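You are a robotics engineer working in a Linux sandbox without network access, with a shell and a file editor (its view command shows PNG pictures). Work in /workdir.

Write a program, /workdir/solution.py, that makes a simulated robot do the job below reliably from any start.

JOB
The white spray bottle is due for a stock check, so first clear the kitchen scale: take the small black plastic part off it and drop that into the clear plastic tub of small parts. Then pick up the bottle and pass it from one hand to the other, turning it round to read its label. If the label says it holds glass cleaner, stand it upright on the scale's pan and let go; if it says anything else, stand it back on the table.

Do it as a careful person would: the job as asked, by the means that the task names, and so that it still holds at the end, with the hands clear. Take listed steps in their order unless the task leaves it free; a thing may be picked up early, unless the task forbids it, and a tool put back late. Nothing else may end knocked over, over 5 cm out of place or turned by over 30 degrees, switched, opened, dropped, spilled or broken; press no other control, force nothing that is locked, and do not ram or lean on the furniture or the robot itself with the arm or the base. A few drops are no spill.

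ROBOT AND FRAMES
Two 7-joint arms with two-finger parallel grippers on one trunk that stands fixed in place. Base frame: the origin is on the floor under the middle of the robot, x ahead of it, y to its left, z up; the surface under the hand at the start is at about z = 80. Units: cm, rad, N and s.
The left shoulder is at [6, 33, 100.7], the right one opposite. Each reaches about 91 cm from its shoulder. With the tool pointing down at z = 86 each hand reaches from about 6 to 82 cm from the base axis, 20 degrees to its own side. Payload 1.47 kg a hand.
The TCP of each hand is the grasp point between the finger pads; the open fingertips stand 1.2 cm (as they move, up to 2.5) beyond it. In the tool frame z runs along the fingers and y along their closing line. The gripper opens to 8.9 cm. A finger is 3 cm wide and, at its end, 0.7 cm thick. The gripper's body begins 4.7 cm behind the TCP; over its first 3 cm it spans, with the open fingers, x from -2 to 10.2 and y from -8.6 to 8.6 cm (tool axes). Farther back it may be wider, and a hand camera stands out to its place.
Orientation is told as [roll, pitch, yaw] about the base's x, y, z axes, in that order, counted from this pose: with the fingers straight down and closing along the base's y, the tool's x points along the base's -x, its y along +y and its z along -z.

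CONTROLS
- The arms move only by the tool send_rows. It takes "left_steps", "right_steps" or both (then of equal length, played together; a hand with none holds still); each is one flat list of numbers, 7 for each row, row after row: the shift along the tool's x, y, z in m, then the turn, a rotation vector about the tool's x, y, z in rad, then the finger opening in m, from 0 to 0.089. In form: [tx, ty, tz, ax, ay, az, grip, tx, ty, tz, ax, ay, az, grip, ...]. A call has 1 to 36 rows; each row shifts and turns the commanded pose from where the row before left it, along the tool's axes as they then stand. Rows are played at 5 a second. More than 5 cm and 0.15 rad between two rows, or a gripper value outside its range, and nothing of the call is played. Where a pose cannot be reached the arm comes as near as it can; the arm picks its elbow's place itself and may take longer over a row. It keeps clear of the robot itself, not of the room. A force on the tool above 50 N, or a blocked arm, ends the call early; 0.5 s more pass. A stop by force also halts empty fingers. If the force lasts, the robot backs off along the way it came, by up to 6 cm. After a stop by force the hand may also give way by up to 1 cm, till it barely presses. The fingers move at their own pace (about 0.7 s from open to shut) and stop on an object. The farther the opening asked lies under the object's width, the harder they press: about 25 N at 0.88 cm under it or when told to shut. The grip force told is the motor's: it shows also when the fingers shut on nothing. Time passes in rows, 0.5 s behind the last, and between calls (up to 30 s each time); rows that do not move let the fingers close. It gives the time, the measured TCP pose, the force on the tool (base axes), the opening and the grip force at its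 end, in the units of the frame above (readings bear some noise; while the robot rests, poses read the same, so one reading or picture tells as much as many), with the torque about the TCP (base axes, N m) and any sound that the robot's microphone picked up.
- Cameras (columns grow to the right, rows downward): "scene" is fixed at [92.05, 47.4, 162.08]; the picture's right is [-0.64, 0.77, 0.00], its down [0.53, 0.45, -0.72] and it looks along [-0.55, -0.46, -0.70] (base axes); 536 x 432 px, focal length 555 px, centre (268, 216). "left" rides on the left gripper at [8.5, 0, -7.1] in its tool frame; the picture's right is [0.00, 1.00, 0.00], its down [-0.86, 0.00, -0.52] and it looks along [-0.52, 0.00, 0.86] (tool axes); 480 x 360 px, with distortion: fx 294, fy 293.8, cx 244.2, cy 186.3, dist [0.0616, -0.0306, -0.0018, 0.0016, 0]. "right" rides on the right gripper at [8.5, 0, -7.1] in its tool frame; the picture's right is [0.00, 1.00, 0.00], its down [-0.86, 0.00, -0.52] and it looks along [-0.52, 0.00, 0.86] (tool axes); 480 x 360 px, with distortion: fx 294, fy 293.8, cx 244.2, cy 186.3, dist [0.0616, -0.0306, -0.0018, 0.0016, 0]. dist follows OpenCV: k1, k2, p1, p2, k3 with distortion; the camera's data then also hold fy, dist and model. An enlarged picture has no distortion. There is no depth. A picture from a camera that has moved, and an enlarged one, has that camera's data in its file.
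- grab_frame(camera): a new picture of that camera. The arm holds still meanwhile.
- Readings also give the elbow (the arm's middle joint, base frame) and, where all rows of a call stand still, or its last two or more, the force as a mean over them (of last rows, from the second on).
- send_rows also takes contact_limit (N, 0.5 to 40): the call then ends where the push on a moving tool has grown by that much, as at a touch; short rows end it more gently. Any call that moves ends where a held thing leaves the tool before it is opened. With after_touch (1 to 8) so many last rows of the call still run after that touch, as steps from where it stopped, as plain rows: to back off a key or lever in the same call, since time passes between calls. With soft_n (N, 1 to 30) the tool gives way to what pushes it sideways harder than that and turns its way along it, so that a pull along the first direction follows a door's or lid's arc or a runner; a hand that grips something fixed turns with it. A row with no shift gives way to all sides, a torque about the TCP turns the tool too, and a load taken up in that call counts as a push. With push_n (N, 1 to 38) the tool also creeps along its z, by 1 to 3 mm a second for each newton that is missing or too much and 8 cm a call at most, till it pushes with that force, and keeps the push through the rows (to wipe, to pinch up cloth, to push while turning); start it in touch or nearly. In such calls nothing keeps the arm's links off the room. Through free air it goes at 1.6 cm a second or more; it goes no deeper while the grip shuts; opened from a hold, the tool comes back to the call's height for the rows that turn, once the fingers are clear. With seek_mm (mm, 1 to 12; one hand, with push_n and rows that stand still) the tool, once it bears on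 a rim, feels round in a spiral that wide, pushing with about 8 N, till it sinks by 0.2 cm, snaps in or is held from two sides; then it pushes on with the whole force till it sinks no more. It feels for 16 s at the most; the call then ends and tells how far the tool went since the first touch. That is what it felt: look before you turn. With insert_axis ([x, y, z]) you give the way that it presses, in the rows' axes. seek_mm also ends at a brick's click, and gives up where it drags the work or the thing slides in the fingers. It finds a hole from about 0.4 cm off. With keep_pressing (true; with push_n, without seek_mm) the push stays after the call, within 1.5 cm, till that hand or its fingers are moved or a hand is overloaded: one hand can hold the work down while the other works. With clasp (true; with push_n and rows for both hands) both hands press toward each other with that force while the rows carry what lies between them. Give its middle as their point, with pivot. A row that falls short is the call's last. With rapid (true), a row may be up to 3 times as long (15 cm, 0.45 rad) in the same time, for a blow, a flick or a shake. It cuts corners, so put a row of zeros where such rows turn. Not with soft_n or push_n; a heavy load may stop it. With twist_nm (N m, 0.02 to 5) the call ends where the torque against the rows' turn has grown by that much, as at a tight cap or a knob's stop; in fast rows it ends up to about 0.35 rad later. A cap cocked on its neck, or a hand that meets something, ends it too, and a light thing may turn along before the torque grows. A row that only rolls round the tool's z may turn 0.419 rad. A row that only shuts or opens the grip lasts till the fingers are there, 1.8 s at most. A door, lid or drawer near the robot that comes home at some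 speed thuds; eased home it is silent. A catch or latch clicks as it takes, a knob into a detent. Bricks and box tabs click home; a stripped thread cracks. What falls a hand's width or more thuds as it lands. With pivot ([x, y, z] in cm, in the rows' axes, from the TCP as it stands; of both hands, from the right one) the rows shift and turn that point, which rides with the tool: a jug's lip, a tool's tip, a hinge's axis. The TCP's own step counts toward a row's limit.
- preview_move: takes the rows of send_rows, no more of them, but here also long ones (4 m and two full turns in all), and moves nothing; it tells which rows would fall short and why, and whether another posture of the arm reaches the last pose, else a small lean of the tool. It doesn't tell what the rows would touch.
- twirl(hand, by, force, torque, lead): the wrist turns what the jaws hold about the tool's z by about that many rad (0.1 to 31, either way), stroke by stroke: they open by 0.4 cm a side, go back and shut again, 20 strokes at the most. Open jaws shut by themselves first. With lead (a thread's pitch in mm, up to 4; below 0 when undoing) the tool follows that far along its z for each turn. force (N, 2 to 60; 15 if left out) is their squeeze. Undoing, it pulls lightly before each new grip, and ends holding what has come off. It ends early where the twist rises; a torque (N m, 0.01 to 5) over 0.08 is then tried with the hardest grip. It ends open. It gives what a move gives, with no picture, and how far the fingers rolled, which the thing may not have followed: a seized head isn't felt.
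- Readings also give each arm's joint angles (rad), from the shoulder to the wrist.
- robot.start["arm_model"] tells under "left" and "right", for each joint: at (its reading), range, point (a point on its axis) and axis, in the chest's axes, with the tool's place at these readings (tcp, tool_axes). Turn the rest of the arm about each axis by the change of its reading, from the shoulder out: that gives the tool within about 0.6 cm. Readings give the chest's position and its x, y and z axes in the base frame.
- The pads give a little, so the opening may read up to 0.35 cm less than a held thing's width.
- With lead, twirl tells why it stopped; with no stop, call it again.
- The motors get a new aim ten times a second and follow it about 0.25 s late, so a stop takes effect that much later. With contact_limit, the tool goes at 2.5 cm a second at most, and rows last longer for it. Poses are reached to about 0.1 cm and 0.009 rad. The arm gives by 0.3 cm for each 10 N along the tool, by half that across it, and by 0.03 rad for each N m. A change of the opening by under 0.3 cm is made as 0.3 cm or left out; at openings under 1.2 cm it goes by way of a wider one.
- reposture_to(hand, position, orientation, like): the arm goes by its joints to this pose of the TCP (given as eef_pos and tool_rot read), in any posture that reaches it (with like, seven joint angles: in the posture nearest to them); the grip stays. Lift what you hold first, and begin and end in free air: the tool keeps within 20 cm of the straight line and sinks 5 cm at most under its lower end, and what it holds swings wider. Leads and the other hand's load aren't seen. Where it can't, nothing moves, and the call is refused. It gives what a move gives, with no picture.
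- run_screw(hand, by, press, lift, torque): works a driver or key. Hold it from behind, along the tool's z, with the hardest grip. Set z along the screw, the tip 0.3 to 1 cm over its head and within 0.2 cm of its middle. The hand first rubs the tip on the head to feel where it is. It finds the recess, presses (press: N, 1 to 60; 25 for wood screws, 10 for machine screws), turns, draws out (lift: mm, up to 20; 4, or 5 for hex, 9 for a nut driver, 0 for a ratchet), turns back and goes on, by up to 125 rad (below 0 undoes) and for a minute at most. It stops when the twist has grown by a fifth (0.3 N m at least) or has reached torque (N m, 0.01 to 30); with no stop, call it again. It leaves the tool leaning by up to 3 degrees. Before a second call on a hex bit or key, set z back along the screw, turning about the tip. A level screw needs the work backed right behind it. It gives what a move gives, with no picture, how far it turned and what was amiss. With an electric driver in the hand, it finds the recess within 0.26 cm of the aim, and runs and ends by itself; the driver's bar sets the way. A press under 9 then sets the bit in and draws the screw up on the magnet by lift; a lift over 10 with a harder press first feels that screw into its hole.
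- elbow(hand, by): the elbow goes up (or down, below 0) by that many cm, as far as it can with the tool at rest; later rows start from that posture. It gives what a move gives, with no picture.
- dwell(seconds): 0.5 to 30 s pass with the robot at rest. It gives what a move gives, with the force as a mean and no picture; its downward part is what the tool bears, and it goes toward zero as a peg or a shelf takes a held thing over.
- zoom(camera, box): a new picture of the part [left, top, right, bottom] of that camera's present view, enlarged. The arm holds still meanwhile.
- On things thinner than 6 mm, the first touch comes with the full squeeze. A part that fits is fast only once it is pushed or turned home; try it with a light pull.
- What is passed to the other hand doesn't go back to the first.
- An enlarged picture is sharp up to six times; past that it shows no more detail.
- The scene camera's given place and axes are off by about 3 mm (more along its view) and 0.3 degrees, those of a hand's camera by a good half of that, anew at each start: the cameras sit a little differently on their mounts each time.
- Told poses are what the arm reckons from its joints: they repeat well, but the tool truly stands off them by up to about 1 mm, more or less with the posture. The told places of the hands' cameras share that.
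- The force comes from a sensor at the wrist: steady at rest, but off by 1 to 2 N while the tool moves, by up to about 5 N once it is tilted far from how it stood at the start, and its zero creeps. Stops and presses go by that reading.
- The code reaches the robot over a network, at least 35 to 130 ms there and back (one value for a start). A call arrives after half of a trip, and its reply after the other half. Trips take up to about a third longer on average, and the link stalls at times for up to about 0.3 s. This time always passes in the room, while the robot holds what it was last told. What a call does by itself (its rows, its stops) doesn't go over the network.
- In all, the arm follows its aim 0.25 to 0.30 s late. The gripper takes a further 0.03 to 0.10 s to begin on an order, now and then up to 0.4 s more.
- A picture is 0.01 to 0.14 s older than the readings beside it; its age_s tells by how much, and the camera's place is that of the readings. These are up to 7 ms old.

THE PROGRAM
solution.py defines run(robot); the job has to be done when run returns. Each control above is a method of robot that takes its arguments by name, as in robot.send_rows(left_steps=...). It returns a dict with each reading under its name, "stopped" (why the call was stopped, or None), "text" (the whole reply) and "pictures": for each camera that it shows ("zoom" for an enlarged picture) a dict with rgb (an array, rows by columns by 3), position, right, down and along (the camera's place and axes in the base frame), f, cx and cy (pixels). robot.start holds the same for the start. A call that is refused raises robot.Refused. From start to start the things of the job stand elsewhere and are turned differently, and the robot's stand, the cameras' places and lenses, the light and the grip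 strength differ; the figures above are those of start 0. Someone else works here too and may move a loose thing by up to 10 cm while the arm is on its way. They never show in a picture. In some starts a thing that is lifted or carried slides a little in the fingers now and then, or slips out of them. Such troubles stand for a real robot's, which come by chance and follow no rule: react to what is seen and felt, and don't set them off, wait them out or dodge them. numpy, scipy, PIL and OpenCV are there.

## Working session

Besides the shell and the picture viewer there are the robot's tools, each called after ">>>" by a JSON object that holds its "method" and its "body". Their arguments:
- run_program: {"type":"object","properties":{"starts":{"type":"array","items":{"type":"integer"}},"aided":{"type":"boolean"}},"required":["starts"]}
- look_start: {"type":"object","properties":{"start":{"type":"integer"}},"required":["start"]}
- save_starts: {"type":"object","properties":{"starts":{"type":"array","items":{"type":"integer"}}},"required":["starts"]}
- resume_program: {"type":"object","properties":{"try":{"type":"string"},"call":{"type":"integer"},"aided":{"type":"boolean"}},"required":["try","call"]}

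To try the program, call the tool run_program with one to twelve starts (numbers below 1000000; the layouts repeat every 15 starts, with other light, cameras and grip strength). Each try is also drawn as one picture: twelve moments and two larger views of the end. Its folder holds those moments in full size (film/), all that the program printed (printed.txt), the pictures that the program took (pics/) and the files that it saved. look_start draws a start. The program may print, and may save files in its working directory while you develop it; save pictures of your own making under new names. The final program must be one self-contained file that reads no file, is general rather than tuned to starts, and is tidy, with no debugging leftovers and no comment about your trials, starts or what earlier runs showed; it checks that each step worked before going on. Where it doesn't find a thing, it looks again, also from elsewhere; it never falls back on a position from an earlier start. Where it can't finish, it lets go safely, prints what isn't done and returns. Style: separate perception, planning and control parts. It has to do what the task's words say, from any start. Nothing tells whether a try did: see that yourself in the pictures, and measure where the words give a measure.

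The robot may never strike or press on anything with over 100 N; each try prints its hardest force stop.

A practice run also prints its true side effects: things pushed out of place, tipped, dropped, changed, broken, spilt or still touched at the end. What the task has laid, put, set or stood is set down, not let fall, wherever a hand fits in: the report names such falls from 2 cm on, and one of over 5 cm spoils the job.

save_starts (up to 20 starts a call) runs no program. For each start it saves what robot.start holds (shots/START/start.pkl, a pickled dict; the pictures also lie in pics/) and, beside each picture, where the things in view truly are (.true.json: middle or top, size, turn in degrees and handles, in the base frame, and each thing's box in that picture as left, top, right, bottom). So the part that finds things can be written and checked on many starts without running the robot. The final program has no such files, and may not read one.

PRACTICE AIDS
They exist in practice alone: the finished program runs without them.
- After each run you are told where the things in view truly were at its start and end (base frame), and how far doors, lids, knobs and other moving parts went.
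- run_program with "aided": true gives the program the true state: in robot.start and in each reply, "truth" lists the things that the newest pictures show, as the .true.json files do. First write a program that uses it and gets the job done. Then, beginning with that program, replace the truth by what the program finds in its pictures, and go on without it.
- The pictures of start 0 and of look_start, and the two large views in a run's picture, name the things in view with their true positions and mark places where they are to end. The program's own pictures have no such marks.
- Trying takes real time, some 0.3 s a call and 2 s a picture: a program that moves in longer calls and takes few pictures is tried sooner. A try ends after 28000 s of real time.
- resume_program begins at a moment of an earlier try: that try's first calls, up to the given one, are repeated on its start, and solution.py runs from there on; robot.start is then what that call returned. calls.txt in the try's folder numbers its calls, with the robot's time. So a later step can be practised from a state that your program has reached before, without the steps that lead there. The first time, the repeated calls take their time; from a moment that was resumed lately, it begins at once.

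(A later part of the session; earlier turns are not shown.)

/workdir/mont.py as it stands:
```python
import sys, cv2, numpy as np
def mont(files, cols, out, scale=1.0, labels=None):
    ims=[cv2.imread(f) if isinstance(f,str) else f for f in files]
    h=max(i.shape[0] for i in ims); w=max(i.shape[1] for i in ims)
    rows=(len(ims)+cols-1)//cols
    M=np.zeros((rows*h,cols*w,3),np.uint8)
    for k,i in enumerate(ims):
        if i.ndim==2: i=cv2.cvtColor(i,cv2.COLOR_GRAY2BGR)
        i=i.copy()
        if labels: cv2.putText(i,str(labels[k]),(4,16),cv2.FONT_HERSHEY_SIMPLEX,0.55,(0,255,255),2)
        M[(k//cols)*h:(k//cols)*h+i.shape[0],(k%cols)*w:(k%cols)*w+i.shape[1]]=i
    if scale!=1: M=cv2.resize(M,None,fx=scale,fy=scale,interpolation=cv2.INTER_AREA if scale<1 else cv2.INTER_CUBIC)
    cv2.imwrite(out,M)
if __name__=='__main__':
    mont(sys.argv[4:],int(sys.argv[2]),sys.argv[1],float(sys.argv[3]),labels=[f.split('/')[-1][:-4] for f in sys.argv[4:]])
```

```bash
cd /workdir && sed -n 331,800p src/g_job.py; cat dev/harness.py; cat dev/hook_pdrop.py
```

```text
        azimuth = hand.pose.azimuth + wrap(yaw - self.held_bottle().yaw)
        ways = ([carrying_pose(self.in_hand, spot, a)] for a in turns_near(azimuth, period, hand.pose.azimuth))
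        hand.carry(*hand.choose(ways, what="turn the bottle"))

    def carry_bottle(self, *goals):
        """Lift the held bottle to feel its weight, and bring it upright over the first goal in reach."""
        hand = self.holder
        ways = carrying_ways(self.in_hand, self.held_bottle().origin, goals, hand.pose.azimuth)
        raised, there = hand.choose(ways, what="the bottle's place")
        hand.move(raised, pace=SLOW)
        hand.weigh_load()
        hand.carry(there)

    def set_bottle_down(self):
        """Lower the bottle until the surface bears it, let go, and draw the hand away."""
        hand = self.holder
        hand.lower_load(self.held_bottle().origin[2] - TABLE_Z + 1.5)
        self.bottle = self.held_bottle()
        hand.open(FULL_OPENING if hand.held_width > BODY_WIDTH - 1.5 else NECK_OPENING)
        self.holder = None
        clear = hand.pose.withdrawn(6.0)
        if hand.feel_toward(clear, force=3.0):
            hand.move(clear, pace=CREEPING)
        hand.travel([clear.withdrawn(11.0).shifted(UP * 5.0)], STEADY)

    def set_bottle_down_nearby(self):
        """Set the bottle down where it is, unless that is on the scale's edge."""
        foot = self.held_bottle().origin
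        if on_scale(self.scale, foot, margin=6.0):
            self.carry_bottle(handover_spot(self.scale))
        self.set_bottle_down()

    # ---- Reading the label and passing the bottle over

    def inspect_and_pass_bottle(self):
        if self.passed:
            return
        spot = handover_spot(self.scale)
        if self.holder is None:
            self.locate_upright_bottle(self.left)
            if self.bottle_home is None:
                self.bottle_home = self.bottle.origin
            self.ready_right_hand(spot)
            self.left.open()
            self.lift_bottle(self.left)
        self.turn_and_read(spot)
        self.pass_bottle(spot)

    def ready_right_hand(self, spot):
        hand = self.right
        readies = [reading_pose(spot, distance) for distance in (34.0, 42.0)]
        ways = [[ready] for ready in readies if hand.pose.lean > 1.2]
        ways += [[Pose(ready.place + UP * rise, 0.8, 0.6), ready] for ready in readies for rise in (0, 8, 16)]
        hand.move(*hand.choose(ways, self.bottle, "its place for the handover"))
        hand.open()

    def turn_and_read(self, spot):
        """Show both faces of the bottle to the right hand's camera, till it is clear what the label says."""
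        for distance in (26.0, 23.0, 29.0):
            if self.is_wanted_product() or any(map(names_other_product, self.faces_read)):
                return
            self.turn_bottle(spot, APPROACH + np.pi / 2, np.pi)
            self.right.move(reading_pose(spot, distance))
            self.read_face(self.right)
            self.turn_bottle(spot, self.held_bottle().yaw + np.pi, 2 * np.pi)
            self.read_face(self.right)

    def read_face(self, reader):
        view = reader.look()
        self.measure_held_bottle([view])
        bottle = self.held_bottle()
        close_up = self.link.look_closer(reader.side, view, label_surface(bottle, view.camera.origin))
        self.faces_read.append(read_label(close_up, bottle))
        self.renew_worn_grip()

    def is_wanted_product(self):
        return any(map(names_wanted_product, self.faces_read))

    def label_verdict(self):
        if self.is_wanted_product():
            return f"Its label says {WANTED_PRODUCT}."
        longest = max(itertools.chain(*self.faces_read), key=len, default=None)
        return f"Its label does not say {WANTED_PRODUCT}, but {longest}." if longest else "Its label is not legible."

    def pass_bottle(self, spot):
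        giver, taker = self.left, self.right
        self.turn_bottle(spot, APPROACH, 2 * np.pi)
        self.measure_held_bottle([taker.look(), giver.look(), self.scene_close_up(self.held_bottle())])
        self.renew_worn_grip()
        grip = body_grip(self.held_bottle(), APPROACH)
        taker.move(grip.drawn_back(12.0), grip.drawn_back(6.0), pace=STEADY)
        if taker.feel_toward(grip, force=3.0) and pose_error(taker.frame, grip) > 1.0:
            raise Setback("the taking hand met the bottle too early")
        if not giver.bears_load:
            raise Setback("the load has come off the left hand")
        taker.grip(BODY_WIDTH - 0.9, BODY_WIDTH + 0.6)
        self.note_grip(taker, self.held_bottle())
        self.passed = True
        giver.open(6.0)
        giver.move(giver.pose.drawn_back(9.0), pace=STEADY)

    # ---- Standing the bottle down

    def places_for_bottle(self):
        """Where the label says that the bottle is to stand, the best place first."""
        if self.is_wanted_product():
            return [pan_middle(self.scale)]
        return [at_height(place, TABLE_Z) for place in (self.bottle_home, handover_spot(self.scale))]

    def is_in_place(self, bottle, tolerance):
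        return any(flat_distance(bottle.origin, place) < tolerance for place in self.places_for_bottle())

    def stand_bottle(self):
        hand = self.right
        if self.holder is None:
            self.make_room_for(hand)
            self.locate_upright_bottle(hand)
            if self.is_in_place(self.bottle, 2.0):
                return
            hand.open()
            self.lift_bottle(hand)
        elif hand.pose.lean > 1.0:
            self.left.move(watching_pose((self.places_for_bottle()[0] + self.held_bottle().origin) / 2))
        for attempt in range(TRIES):
            views = [self.left.look(), hand.look(), self.link.look("scene")]
            self.measure_held_bottle(views)
            self.renew_worn_grip()
            self.scale = find_scale(views, self.scale) or self.scale
            bottle = self.held_bottle()
            if attempt > 0 and self.is_in_place(bottle, 1.2) and bottle.tilt < 0.05:
                break
            self.carry_bottle(*self.places_for_bottle())
        self.set_bottle_down()
        self.check_bottle_stands()

    def check_bottle_stands(self):
        views = [self.left.look(), self.right.look(), self.link.look("scene")]
        self.scale = find_scale(views, self.scale) or self.scale
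        bottle = find_standing_bottle(views, area_round(self.bottle.origin, 8.0), self.places_for_bottle()[0][2])
        if bottle is None or not self.is_in_place(bottle, 3.0):
            raise Setback("the bottle does not stand where it should")

    # ---- After setbacks

    def free_hands(self):
        """After a setback with the bottle: hands that do not hold it well open and draw away."""
        hand = self.holder
        if hand is not None:
            keeps_body = hand.held_width is not None and hand.read("grip_width") > BODY_WIDTH - 1.5
            if not (keeps_body or hand.held_width is not None and hand.bears_load):
                self.bottle, self.holder = self.held_bottle(), None
            elif abs(self.as_gripped.inverse().origin[2] - NECK_GRIP[2]) < 2.5:
                self.set_bottle_down_nearby()
        for hand in (self.right, self.left):
            if hand is not self.holder:
                hand.open(max(hand.opening, hand.read("grip_width") + 2.5))
                hand.travel([hand.pose.withdrawn(10.0)], STEADY)

    def let_go_safely(self):
        """Put down what is held, and get the hands clear."""
        if self.holder is not None:
            self.set_bottle_down_nearby()
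        elif self.right.held_width is not None:
            self.right.feel_toward(self.right.pose.at_height(TABLE_Z + 2.0))
            self.right.open(self.right.held_width + 0.8)
            self.right.rise(CARRY_Z + 5.0)


def run(robot):
    job = StockCheck(robot)
    try:
        job.run()
    except (Failure, Setback) as trouble:
        print(f"Stopping: {trouble}. Not done: {'; '.join(job.still_to_do)}.")
        try:
            job.let_go_safely()
        except (Failure, Setback) as more:
            print(f"Could not let go as intended: {more}.")


# ---------------- development harness (not part of the final program)
import pickle as _pk, time as _tm, builtins as _bi
_LOG=open('log.txt','w'); _REC=[]
def _log(*a): _bi.print(*a,file=_LOG,flush=True)
def print(*a): _bi.print(*a); _log('PRINT',*a)
def _fmt(v):
    if isinstance(v,BottleFit): return f'{_fmt(v.frame)} s={v.score:.1f} {v.trusted}'
    if isinstance(v,Frame): return f'{np.round(v.origin,2)} yaw {np.degrees(v.yaw):.1f} tilt {np.degrees(v.tilt):.1f}'
    if isinstance(v,Pose): return f'{np.round(v.place,2)} az {v.azimuth:.2f} lean {v.lean:.2f}'
    if isinstance(v,np.ndarray): return str(np.round(v,2))
    return str(v)
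_DEPTH=[0]; _TRUTH={}
def _spy(name):
    f=globals()[name]
    def g(*a,**k):
        _DEPTH[0]+=1; t=_tm.time()
        try: r=f(*a,**k)
        finally: _DEPTH[0]-=1
        if not _DEPTH[0]:
            _log('  ',name,_fmt(r),f'({_tm.time()-t:.1f}s)')
            def pack(x):
                if isinstance(x,View): return ('view',x._n)
                if isinstance(x,Frame): return ('frame',x.origin,x.axes)
                if isinstance(x,list): return [pack(y) for y in x]
                if isinstance(x,Grid): return None
                return x
            if name!='release_ways': _REC.append((name,[pack(x) for x in a],{q:pack(x) for q,x in k.items()},dict(_TRUTH)))
        return r
    globals()[name]=g
for _n in [n for n in ['find_scale','find_part_on_scale','find_fallen_part','find_tub','tub_is_at','tub_has_gained_part','find_standing_bottle','find_bottle','part_is_at','held_part_offset','fit_bottle','read_label','release_ways'] if n in globals()]: _spy(_n)
_PICS=[]; _vi=View.__init__
def _vinit(self,picture,opening=None):
    _vi(self,picture,opening); self._n=len(_PICS); _PICS.append((picture,opening))
View.__init__=_vinit
_call=Link.call; _N=[0]
def _lcall(self,control,**a):
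    r=_call(self,control,**a); _N[0]+=1
    for t in r.get('truth') or []: _TRUTH[t['name']]=t
    if control in('grab_frame','zoom'):
        _log(_N[0],control,a['camera'],'view',len(_PICS),*[f"{t['name'][:6]} {t['centre']} {t['yaw']} {t['tilt']}" for t in r.get('truth') or [] if t['name'] in('swivel housing','spray bottle')])
    else:
        h='left' if 'left_steps' in a or a.get('hand')=='left' else 'right'
        _log(_N[0],control[:4],h[0],'t',r['t'],r[h+'_eef_pos'],'q',np.round(r[h+'_joint angles'],1),'F',r[h+'_force'],'w',r[h+'_grip_width'],r['stopped'] or '',*[f'{k}={v}' for k,v in r.items() if 'sound' in k or 'heard' in k])
    return r
Link.call=_lcall
_run=run
import os as _os
def run(robot):
    try: _run(robot)
    finally: _pk.dump((_PICS,_REC),open('rec.pkl','wb'))

#HOOK
# practice: the part is let go on its way to the tub
_dp=StockCheck.drop_part_in_tub; _DONE=[]
def _drop(self):
    if not _DONE:
        _DONE.append(1); h=self.right
        look=h.choose(tub_approaches(self.tub,h.model.shoulder),self.bottle,"the tub")[0]
        f=0.45+0.55*((self.scene.rgb.sum()%97)/97)
        a=h.pose; h.move(a.toward(look,f),pace=STEADY)
        w=h.held_width; h.held_width=None; h.opening=3.4; h.travel([a.toward(look,f+0.15)],STEADY); h.opening=0.0; h.held_width=w
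        print('drop at',round(float(f),2),np.round(h.pose.place,1))
        h.move(look,pace=STEADY)
    _dp(self)
StockCheck.drop_part_in_tub=_drop
def _hook_run(self):
    self.survey()
    self.persist(self.clear_scale, self.free_right_hand)
StockCheck.run=_hook_run
```

```bash
cd /workdir && cat src/b_percep.py
```

```text
# ======================================================================
# Perception: pictures
# ======================================================================

def blur(image, sigma):
    return cv2.GaussianBlur(image, (0, 0), sigma)


def lightness(rgb):
    """Log of the weakest channel: high on white and grey, low on wood and black."""
    return np.log(rgb.min(axis=-1) + 12.0)


def balanced(rgb, white):
    """The picture without its colour cast; white marks pixels that set the balance."""
    samples = rgb[white & (rgb.max(axis=-1) < 250)]
    cast = np.median(samples, axis=0) + 1.0 if len(samples) > 20 else np.ones(3)
    return blur(rgb, 0.7) * np.clip(cast[1] / cast, 0.8, 1.25).astype(np.float32)


def tealness(rgb):
    """Near 1 on the bottle's blue-green plastic."""
    red, green, blue = np.moveaxis(rgb, -1, 0)
    excess = np.minimum(green, blue) - red - 0.4 * np.abs(green - blue)
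    return np.clip(excess / (0.11 * (green + blue) + 6.0) - 0.2, 0.0, 1.0)


def brownness(rgb):
    """0 on white, grey and teal; about 0.3 on wood."""
    return np.maximum(np.log((rgb[..., 0] + 12.0) / (rgb[..., 1:].mean(axis=-1) + 12.0)) - 0.08, 0.0)


class View:
    """A picture with the data of its camera; for a hand's camera, also the grip's opening."""

    def __init__(self, picture, opening=None):
        self.rgb = np.asarray(picture["rgb"], np.float32)
        axes = np.column_stack([picture["right"], picture["down"], picture["along"]])
        self.camera = Frame(np.asarray(picture["position"], float), axes)
        self.focal = np.array([picture["f"], picture.get("fy", picture["f"])], float)
        self.centre = np.array([picture["cx"], picture["cy"]], float) - 0.5
        self.distortion = picture.get("dist")
        self.size = np.array(self.rgb.shape[1::-1])
        self.clear = np.ones(self.rgb.shape[:2], np.float32)
        if opening is not None:
            tool = self.camera.carry(HAND_CAMERA.inverse())
            for finger in finger_corners(opening):
                outline = np.rint(self.project(tool.place(finger))).astype(np.int32)
                cv2.fillConvexPoly(self.clear, cv2.convexHull(outline), 0.0)

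    def project(self, points):
        """Pixels of points; those behind or far beside the camera land far outside."""
        local = self.camera.local(points)
        depth = np.maximum(local[..., 2], 1e-3)
        x, y = np.clip(local[..., 0] / depth, -9, 9), np.clip(local[..., 1] / depth, -9, 9)
        if self.distortion is not None:
            k1, k2, p1, p2, k3 = self.distortion
            r2 = np.minimum(x * x + y * y, 1.5)
            gain = 1 + r2 * (k1 + r2 * (k2 + r2 * k3))
            x, y = (x * gain + 2 * p1 * x * y + p2 * (r2 + 2 * x * x),
                    y * gain + 2 * p2 * x * y + p1 * (r2 + 2 * y * y))
        return np.stack([x, y], axis=-1) * self.focal + self.centre

    def sees(self, points):
        """Which points lie in the picture and not behind the hand's own fingers."""
        pixels = np.rint(self.project(points)).astype(int)
        within = np.clip(pixels, 1, self.size - 2)
        return np.all(pixels == within, axis=-1) & (self.clear[within[..., 1], within[..., 0]] > 0)

    def sample(self, image, points):
        """Values of an image of this view at a 2-D array of points."""
        pixels = self.project(points).astype(np.float32)
        return cv2.remap(image, pixels, None, cv2.INTER_LINEAR, borderMode=cv2.BORDER_REPLICATE)

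    def pixels_per_cm(self, place):
        return self.focal[0] / max(self.camera.local(place)[2], 1.0)

    def box_round(self, points):
        """The part of the picture that holds these points: left, top, right, bottom."""
        pixels = self.project(points).reshape(-1, 2)
        low = np.clip(np.floor(pixels.min(axis=0)), 0, self.size)
        high = np.clip(np.ceil(pixels.max(axis=0)) + 1, 0, self.size)
        return [int(v) for v in (*low, *high)]

    def top_view(self, grid):
        """The colours that the camera sees at a grid's points, and where it sees them."""
        shrink = self.pixels_per_cm(grid.middle) / grid.density
        rgb = blur(self.rgb, 0.45 * shrink) if shrink > 1.2 else self.rgb
        return self.sample(rgb, grid.points), self.sees(grid.points)


class Grid:
    """Evenly spaced points of a level plane; rows go along x, columns along y."""

    def __init__(self, area, z, density):
        x, y = np.meshgrid(np.arange(area[0], area[1], 1 / density),
                           np.arange(area[2], area[3], 1 / density), indexing="ij")
        self.points = np.stack([x, y, np.full_like(x, z)], axis=-1)
        self.middle = self.points.mean(axis=(0, 1))
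        self.density = density

    def peaks(self, score, apart, count):
        """The best places of a score map with their scores, some way apart."""
        score = score.copy()
        found = []
        for _ in range(count):
            index = np.unravel_index(np.argmax(score), score.shape)
            found.append((self.points[index], float(score[index]), index))
            score[np.linalg.norm(self.points - self.points[index], axis=-1) < apart] = -np.inf
        return found


def area_round(place, reach):
    return (place[0] - reach, place[0] + reach, place[1] - reach, place[1] + reach)


def circle(radius, count):
    angles = np.linspace(0, 2 * np.pi, count, endpoint=False)
    return radius * np.column_stack([np.cos(angles), np.sin(angles), np.zeros(count)])


def disc(radius):
    """A round averaging kernel; the radius is in pixels."""
    span = np.arange(-int(radius) - 1, int(radius) + 2)
    weight = np.clip(radius + 0.5 - np.hypot(*np.meshgrid(span, span)), 0, 1)
    return (weight / weight.sum()).astype(np.float32)


# ======================================================================
# Perception: the scale
# ======================================================================

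def scale_outline():
    """Points round the scale's top and their outward normals, in its own frame."""
    long, wide = SCALE_HALF[0] - SCALE_CORNER, SCALE_HALF[1] - SCALE_CORNER
    anchors, normals = [], []
    for sign in (-1, 1):
        for t in np.arange(-long, long, 0.5):
            anchors.append((t, sign * wide, 0))
            normals.append((0, sign, 0))
        for t in np.arange(-wide, wide, 0.5):
            anchors.append((sign * long, t, 0))
            normals.append((sign, 0, 0))
    for normal in circle(1.0, 24):
        anchors.append((np.copysign(long, normal[0]), np.copysign(wide, normal[1]), 0))
        normals.append(normal)
    normals = np.array(normals, float)
    return np.array(anchors) + SCALE_CORNER * normals, normals


SCALE_EDGE, SCALE_NORMALS = scale_outline()


def scale_support(view, light, scale, reach):
    """For each point of the outline, how clearly it is lighter inside than outside."""
    sides = scale.place([SCALE_EDGE - reach * SCALE_NORMALS, SCALE_EDGE + reach * SCALE_NORMALS])
    inside, outside = view.sample(light, sides)
    return np.tanh((inside - outside) / 0.35) * view.sees(sides).all(axis=0)


def scale_guesses(views, area):
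    """Places and turns at which the pictures' edges fit the scale's outline."""
    grid = Grid(area, SCALE_Z, 2.0)
    slopes = np.zeros((2, *grid.points.shape[:2]), np.float32)
    for view in views:
        rgb, seen = view.top_view(grid)
        slope = np.array(np.gradient(blur(lightness(rgb), 1.0)))
        slopes += slope / (np.hypot(*slope) + 0.08) * ndimage.binary_erosion(seen, iterations=2)
    half = int(np.hypot(*SCALE_HALF) * grid.density) + 1
    yaws = np.radians(np.arange(0, 180, 5))
    scores = []
    for yaw in yaws:
        rotation = turn(UP * yaw)
        cells = np.rint(SCALE_EDGE @ rotation.T * grid.density).astype(int)[:, :2] + half
        score = 0
        for slope, normal in zip(slopes, (SCALE_NORMALS @ rotation.T).T):
            kernel = np.zeros((2 * half + 1, 2 * half + 1), np.float32)
            np.add.at(kernel, tuple(cells.T), -normal)
            score = score + cv2.filter2D(slope, -1, kernel, borderType=cv2.BORDER_CONSTANT)
        scores.append(score)
    scores = np.array(scores)
    return [(place, yaws[np.argmax(scores[:, i, j])])
            for place, _, (i, j) in grid.peaks(scores.max(axis=0), 4.0, 3)]


def panel_detail(views, scale):
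    """How much more detail shows where the tare button and the display should be than at the far end."""
    span = np.arange(-1.2, 1.3, 0.2)
    patch = np.array([(x, y, 0.0) for x in span for y in span])
    total = 0.0
    for view, spot in itertools.product(views, (BUTTON, DISPLAY)):
        ends = scale.place([sign * (patch + (*spot, 0.0)) for sign in (1, -1)])
        if view.sees(ends).all():
            dark, light = np.percentile(view.sample(lightness(view.rgb), ends), (10, 90), axis=1)
            near, far = np.minimum(light - dark, 0.8)
            total += near - far
    return total


def find_scale(views, near=None):
    """The frame of the scale's top, x pointing away from its display; or None."""
    area = WORK_AREA if near is None else area_round(near.origin, 26.0)
    lights = [blur(lightness(view.rgb), 0.7) for view in views]

    def supports(state, reach):
        scale = Frame.level(at_height(state, SCALE_Z), state[2])
        return np.array([scale_support(v, l, scale, reach) for v, l in zip(views, lights)])

    fits = []
    for place, yaw in scale_guesses(views, area):
        state = (place[0], place[1], yaw)
        for reach in (0.8, 0.3):
            state, top = climb(lambda s: supports(s, reach).sum(), state, (0.4, 0.4, 0.03), 2)
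        fits.append((top, state))
    state = max(fits, key=lambda fit: fit[0])[1]
    if np.mean(supports(state, 0.5).max(axis=0) > 0.4) < 0.6:
        return None
    ways = [Frame.level(at_height(state, SCALE_Z), state[2] + flip) for flip in (0, np.pi)]
    if near is not None:
        return max(ways, key=lambda way: np.cos(way.yaw - near.yaw))
    return max(ways, key=lambda way: panel_detail(views, way))


def pan_middle(scale):
    return scale.place((PAN_OFFSET, 0.0, 0.0))


def on_scale(scale, points, margin=0.0):
    local = np.abs(scale.local(points))
    return (local[..., 0] < SCALE_HALF[0] + margin) & (local[..., 1] < SCALE_HALF[1] + margin)


# ======================================================================
# Perception: the black part
# ======================================================================

def black_spots(view, grid):
    """Map of how much a spot of the part's size is darker than nearly all round it."""
    rgb, seen = view.top_view(grid)
    level = np.log(rgb.max(axis=-1) + 12.0)
    inside = cv2.filter2D(level, -1, disc(0.8 * grid.density))
    smooth = blur(level, 0.2 * grid.density)
    offsets = circle(2.0 * grid.density, 16)[:, :2]
    around = [ndimage.shift(smooth, offset, order=0, mode="nearest") for offset in offsets]
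    whole = ndimage.binary_erosion(seen, iterations=int(1.3 * grid.density))
    return (np.sort(around, axis=0)[3] - inside) * whole


def centre_part(view, guess):
    """The part's exact place: its outline is fitted to the dark spot near the guess."""
    grid = Grid(area_round(guess, 3.5), guess[2], 10.0)
    level = blur(np.log(view.top_view(grid)[0].max(axis=-1) + 12.0), 1.0)
    slant = (guess - view.camera.origin)[:2] / (view.camera.origin[2] - guess[2])
    normals = circle(1.0, 32)[:, :2]
    edge = normals * PART_RADIUS + np.sign(normals @ slant)[:, None] * slant * PART_HEIGHT / 2
    corner = grid.points[0, 0, :2]

    def contrast(place):
        inner, outer = (ndimage.map_coordinates(
            level, ((place + edge + reach * normals - corner) * grid.density).T, order=1, mode="nearest")
            for reach in (-0.25, 0.25))
        return np.mean(np.tanh((outer - inner) / 0.8))

    place, _ = climb(contrast, guess[:2], (0.2, 0.2), 2)
    return at_height(place, guess[2])


def find_part_on_scale(views, scale):
    """The middle of the black part if it lies on the scale, else None."""
    grid = Grid(area_round(scale.origin, 16.0), SCALE_Z + PART_HEIGHT / 2, 5.0)
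    maps = np.array([black_spots(view, grid) for view in views])
    local = scale.local(grid.points)[..., :2]
    allowed = on_scale(scale, grid.points) & (np.linalg.norm(local - BUTTON, axis=-1) > 1.9)
    place, score, index = grid.peaks(np.clip(maps, 0, 1.5).sum(axis=0) * allowed, 3.0, 1)[0]
    if score < 0.55:
        return None
    return centre_part(views[int(np.argmax(maps[:, index[0], index[1]]))], place)


def find_fallen_part(view, earlier_views, near, reach):
    """A black spot of the part's size on the table that earlier pictures do not show."""
    grid = Grid(area_round(near, reach), TABLE_Z + PART_HEIGHT / 2 + 0.2, 5.0)
    before = np.max([black_spots(earlier, grid) for earlier in earlier_views], axis=0)
    before = ndimage.maximum_filter(np.maximum(before, 0), int(2.4 * grid.density))
    place, score, _ = grid.peaks(black_spots(view, grid) - before, 3.0, 1)[0]
    return centre_part(view, place) if score > 0.3 else None


def find_clutter(view, part):
    """Points of the table round the part at which something other than its wood shows."""
    grid = Grid(area_round(part, 5.0), TABLE_Z + 1.2, 3.0)
    rgb, seen = view.top_view(grid)
    brown = brownness(rgb)
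    apart = np.linalg.norm((grid.points - part)[..., :2], axis=-1) > PART_RADIUS + 0.6
    return grid.points[seen & apart & (brown < 0.4 * np.percentile(brown, 75))]


def looks_black(view, points):
    """Which points look no lighter than the black fingers in a hand's picture."""
    level = blur(np.log(view.rgb.max(axis=-1) + 12.0), 1.0)
    return view.sample(level, points) < np.percentile(level[view.clear == 0], 30) + 0.1


def part_is_at(view, part):
    return looks_black(view, part + np.array([circle(0.3, 12), circle(0.7, 12)])).mean() > 0.55


def held_part_offset(view):
    """How far from the pads' middle toward the camera the held part sits, told by its edge."""
    tool = view.camera.carry(HAND_CAMERA.inverse())
    offsets = np.arange(-1.0, 4.6, 0.1)
    line = tool.place([[(x, y, fingertip_reach(2 * PART_RADIUS)) for y in (-0.3, 0.0, 0.3)] for x in offsets])
    stretches, count = ndimage.label(ndimage.median_filter(looks_black(view, line).mean(axis=1), 7) > 0.5)
    if count == 0:
        return 0.0
    longest = np.argmax(np.bincount(stretches)[1:]) + 1
    return float(np.clip(offsets[stretches == longest].max() - PART_RADIUS - 0.15, -1.0, 2.5))


# ======================================================================
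# Perception: the tub
# ======================================================================

def rim_scores(view, grid):
    """Map of how well a thin light ring of the tub's size lies round each point."""
    rgb, seen = view.top_view(grid)
    light = blur(lightness(rgb), 0.08 * grid.density)
    light[~seen] = np.nan
    pad = int((TUB_RADIUS + 1) * grid.density)
    padded = np.pad(light, pad, constant_values=np.nan)

    def shifted(offset):
        i, j = np.rint(offset[:2] * grid.density).astype(int) + pad
        return padded[i:i + light.shape[0], j:j + light.shape[1]]

    directions = circle(1.0, 48)
    total, count = np.zeros_like(light), np.zeros_like(light)
    for direction in directions:
        inner, on, outer = (shifted(direction * (TUB_RADIUS + d)) for d in (-0.45, 0.0, 0.45))
        ridge = np.minimum(on - outer, 2 * (on - inner) + 0.05)
        total += np.nan_to_num(np.clip(ridge / 0.2, 0, 1))
        count += np.isfinite(ridge)
    return total / np.maximum(count, 0.85 * len(directions))


def find_tub(views, near=None):
    """The middle of the tub's rim, or None."""
    grid = Grid(WORK_AREA, TUB_Z, 6.0) if near is None else Grid(area_round(near, 17.0), TUB_Z, 8.0)
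    maps = np.array([rim_scores(view, grid) for view in views])
    slack = int(0.9 * grid.density) | 1
    agreed = sum(ndimage.maximum_filter(m, slack) for m in maps) + 0.3 * maps.sum(axis=0)
    place, _, (i, j) = grid.peaks(agreed, 3.0, 1)[0]
    best = max(ndimage.maximum_filter(m, slack)[i, j] for m in maps)
    return place if best > 0.45 else None


def tub_is_at(view, tub):
    """Whether the stretch of rim that the fingers leave in sight lies where expected."""
    light = blur(lightness(view.rgb), 1.0)
    rim_and_beyond = np.array([circle(TUB_RADIUS, 72), circle(TUB_RADIUS + 0.55, 72)])
    for shift in np.vstack([np.zeros(3), circle(0.3, 8)]):
        rings = tub + shift + rim_and_beyond
        rim, beyond = view.sample(light, rings)
        seen = view.sees(rings).all(axis=0)
        if np.sum((rim - beyond > 0.12) & seen) > 0.65 * max(seen.sum(), 12):
            return True
    return False


def tub_floor_shades(view, tub):
    """A grid on the tub's floor, and how much lighter than the bare floor it is at each point."""
    grid = Grid(area_round(np.zeros(2), TUB_RADIUS), TABLE_Z + 0.7, 16.0)
    within = np.linalg.norm(grid.points[..., :2], axis=-1) < TUB_FLOOR_RADIUS - 0.3
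    grid.points[..., :2] += tub[:2]
    grid.middle[:2] += tub[:2]
    rgb, seen = view.top_view(grid)
    level = blur(np.log(rgb.max(axis=-1) + 12.0), 0.7)
    floor = seen & within
    return grid, (level - np.median(level[floor])) * floor if floor.any() else np.zeros_like(level)


def find_tub_contents(view, tub):
    """Rows of x, y and area for the points of the tub's floor at which something lies.
    Light points count for less, as they may be glare."""
    grid, shades = tub_floor_shades(view, tub)
    dark, light = shades < -0.2, shades > 0.3
    beside_dark = ndimage.binary_dilation(dark, iterations=4)
    glare = ndimage.binary_dilation(ndimage.binary_opening(light, np.ones((5, 5))), iterations=8)
    weight = np.where(dark | light & beside_dark & ~glare, 1.0, 0.1 * (light & ~glare))
    return np.column_stack([grid.points[weight > 0][:, :2], weight[weight > 0] / grid.density ** 2])


def tub_has_gained_part(before, tub_before, after, tub_after):
    """Whether a dark spot of the part's size has appeared on the tub's floor."""
    grid, old = tub_floor_shades(before, tub_before)
    _, new = tub_floor_shades(after, tub_after)
    gain = np.clip(-new - 0.1, 0, 0.5) - np.clip(-old - 0.1, 0, 0.5)
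    return cv2.filter2D(gain, -1, disc(grid.density)).max() > 0.12
```

```bash
cd /workdir && ./build.sh harness hook_pdrop && cat dev/lg.sh dev/ed.py dev/rec.py; ls runs | tail -8
```

```text
2044 solution.py
#!/bin/bash
# lg.sh run pattern before after [b|p]
if [ "$5" = p ]; then f='s/spray.*//'; else f='s/swivel.*spray/spray/'; fi
grep -B$3 -A$4 -E "$2" /workdir/runs/$1/log.txt | sed "$f"'; s/q \[[^]]*\]//; s/stopped in //; s/ (.*hand): the force on the tool changed.*/ LIMIT/; s/grab_frame/grab/; s/ ([0-9.]*s)//' | cut -c1-140 | grep -v 'find_scale None'
def sub(path, old, new):
    s=open(path).read(); assert s.count(old)==1,(path,s.count(old),old[:60]); open(path,'w').write(s.replace(old,new))
def between(path, a, b, new):
    s=open(path).read(); assert s.count(a)==1,(a,s.count(a)); i=s.index(a); j=s.index(b,i+1) if b else len(s); open(path,'w').write(s[:i]+new+s[j:])
A,B,C,D,E,F,G=[f'/workdir/src/{n}.py' for n in 'a_head b_percep c_bottle d_label e_plan f_ctrl g_job'.split()]
import pickle,sys,time,numpy as np,cv2
sys.path.insert(0,'/workdir')
from mont import mont
import glob
for _f in sorted(glob.glob('/workdir/src/[a-g]_*.py')): exec(open(_f).read())
np.set_printoptions(precision=2,suppress=True,linewidth=200)
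def loadrec(run):
    P,R=pickle.load(open(f'/workdir/runs/{run}/rec.pkl','rb'))
    V=[View(p,o) for p,o in P]
    def un(x):
        if isinstance(x,tuple) and len(x) and isinstance(x[0],str):
            return V[x[1]] if x[0]=='view' else Frame(x[1],x[2])
        if isinstance(x,list): return [un(y) for y in x]
        return x
    return V,[(n,[un(x) for x in a],{q:un(x) for q,x in k.items()},t) for n,a,k,t in R]
def bgr(v): return np.ascontiguousarray(v.rgb[...,::-1].astype(np.uint8))
def true_frame(t):
    y=np.radians(t['yaw'])+np.pi; return Frame.level(np.array(t['centre'])-0.22*heading(y)-[0,0,13.5],y)
def overlay(v,f):
    m=BottleMatch(v,f); im=bgr(v)
    if not m.usable: return im
    m.zoom=1.0; m.corner=np.zeros(2); m.clear=np.zeros(im.shape[:2]); c=m.draw(f)
    for k,col in ((1,(0,0,255)),(2,(0,255,255))):
        cs,_=cv2.findContours((c==k).astype(np.uint8),cv2.RETR_LIST,cv2.CHAIN_APPROX_NONE); cv2.drawContours(im,cs,-1,col,1)
    return im
022_start10
022_start9
023_start76
023_start77
023_start78
023_start79
023_start80
023_start81
```

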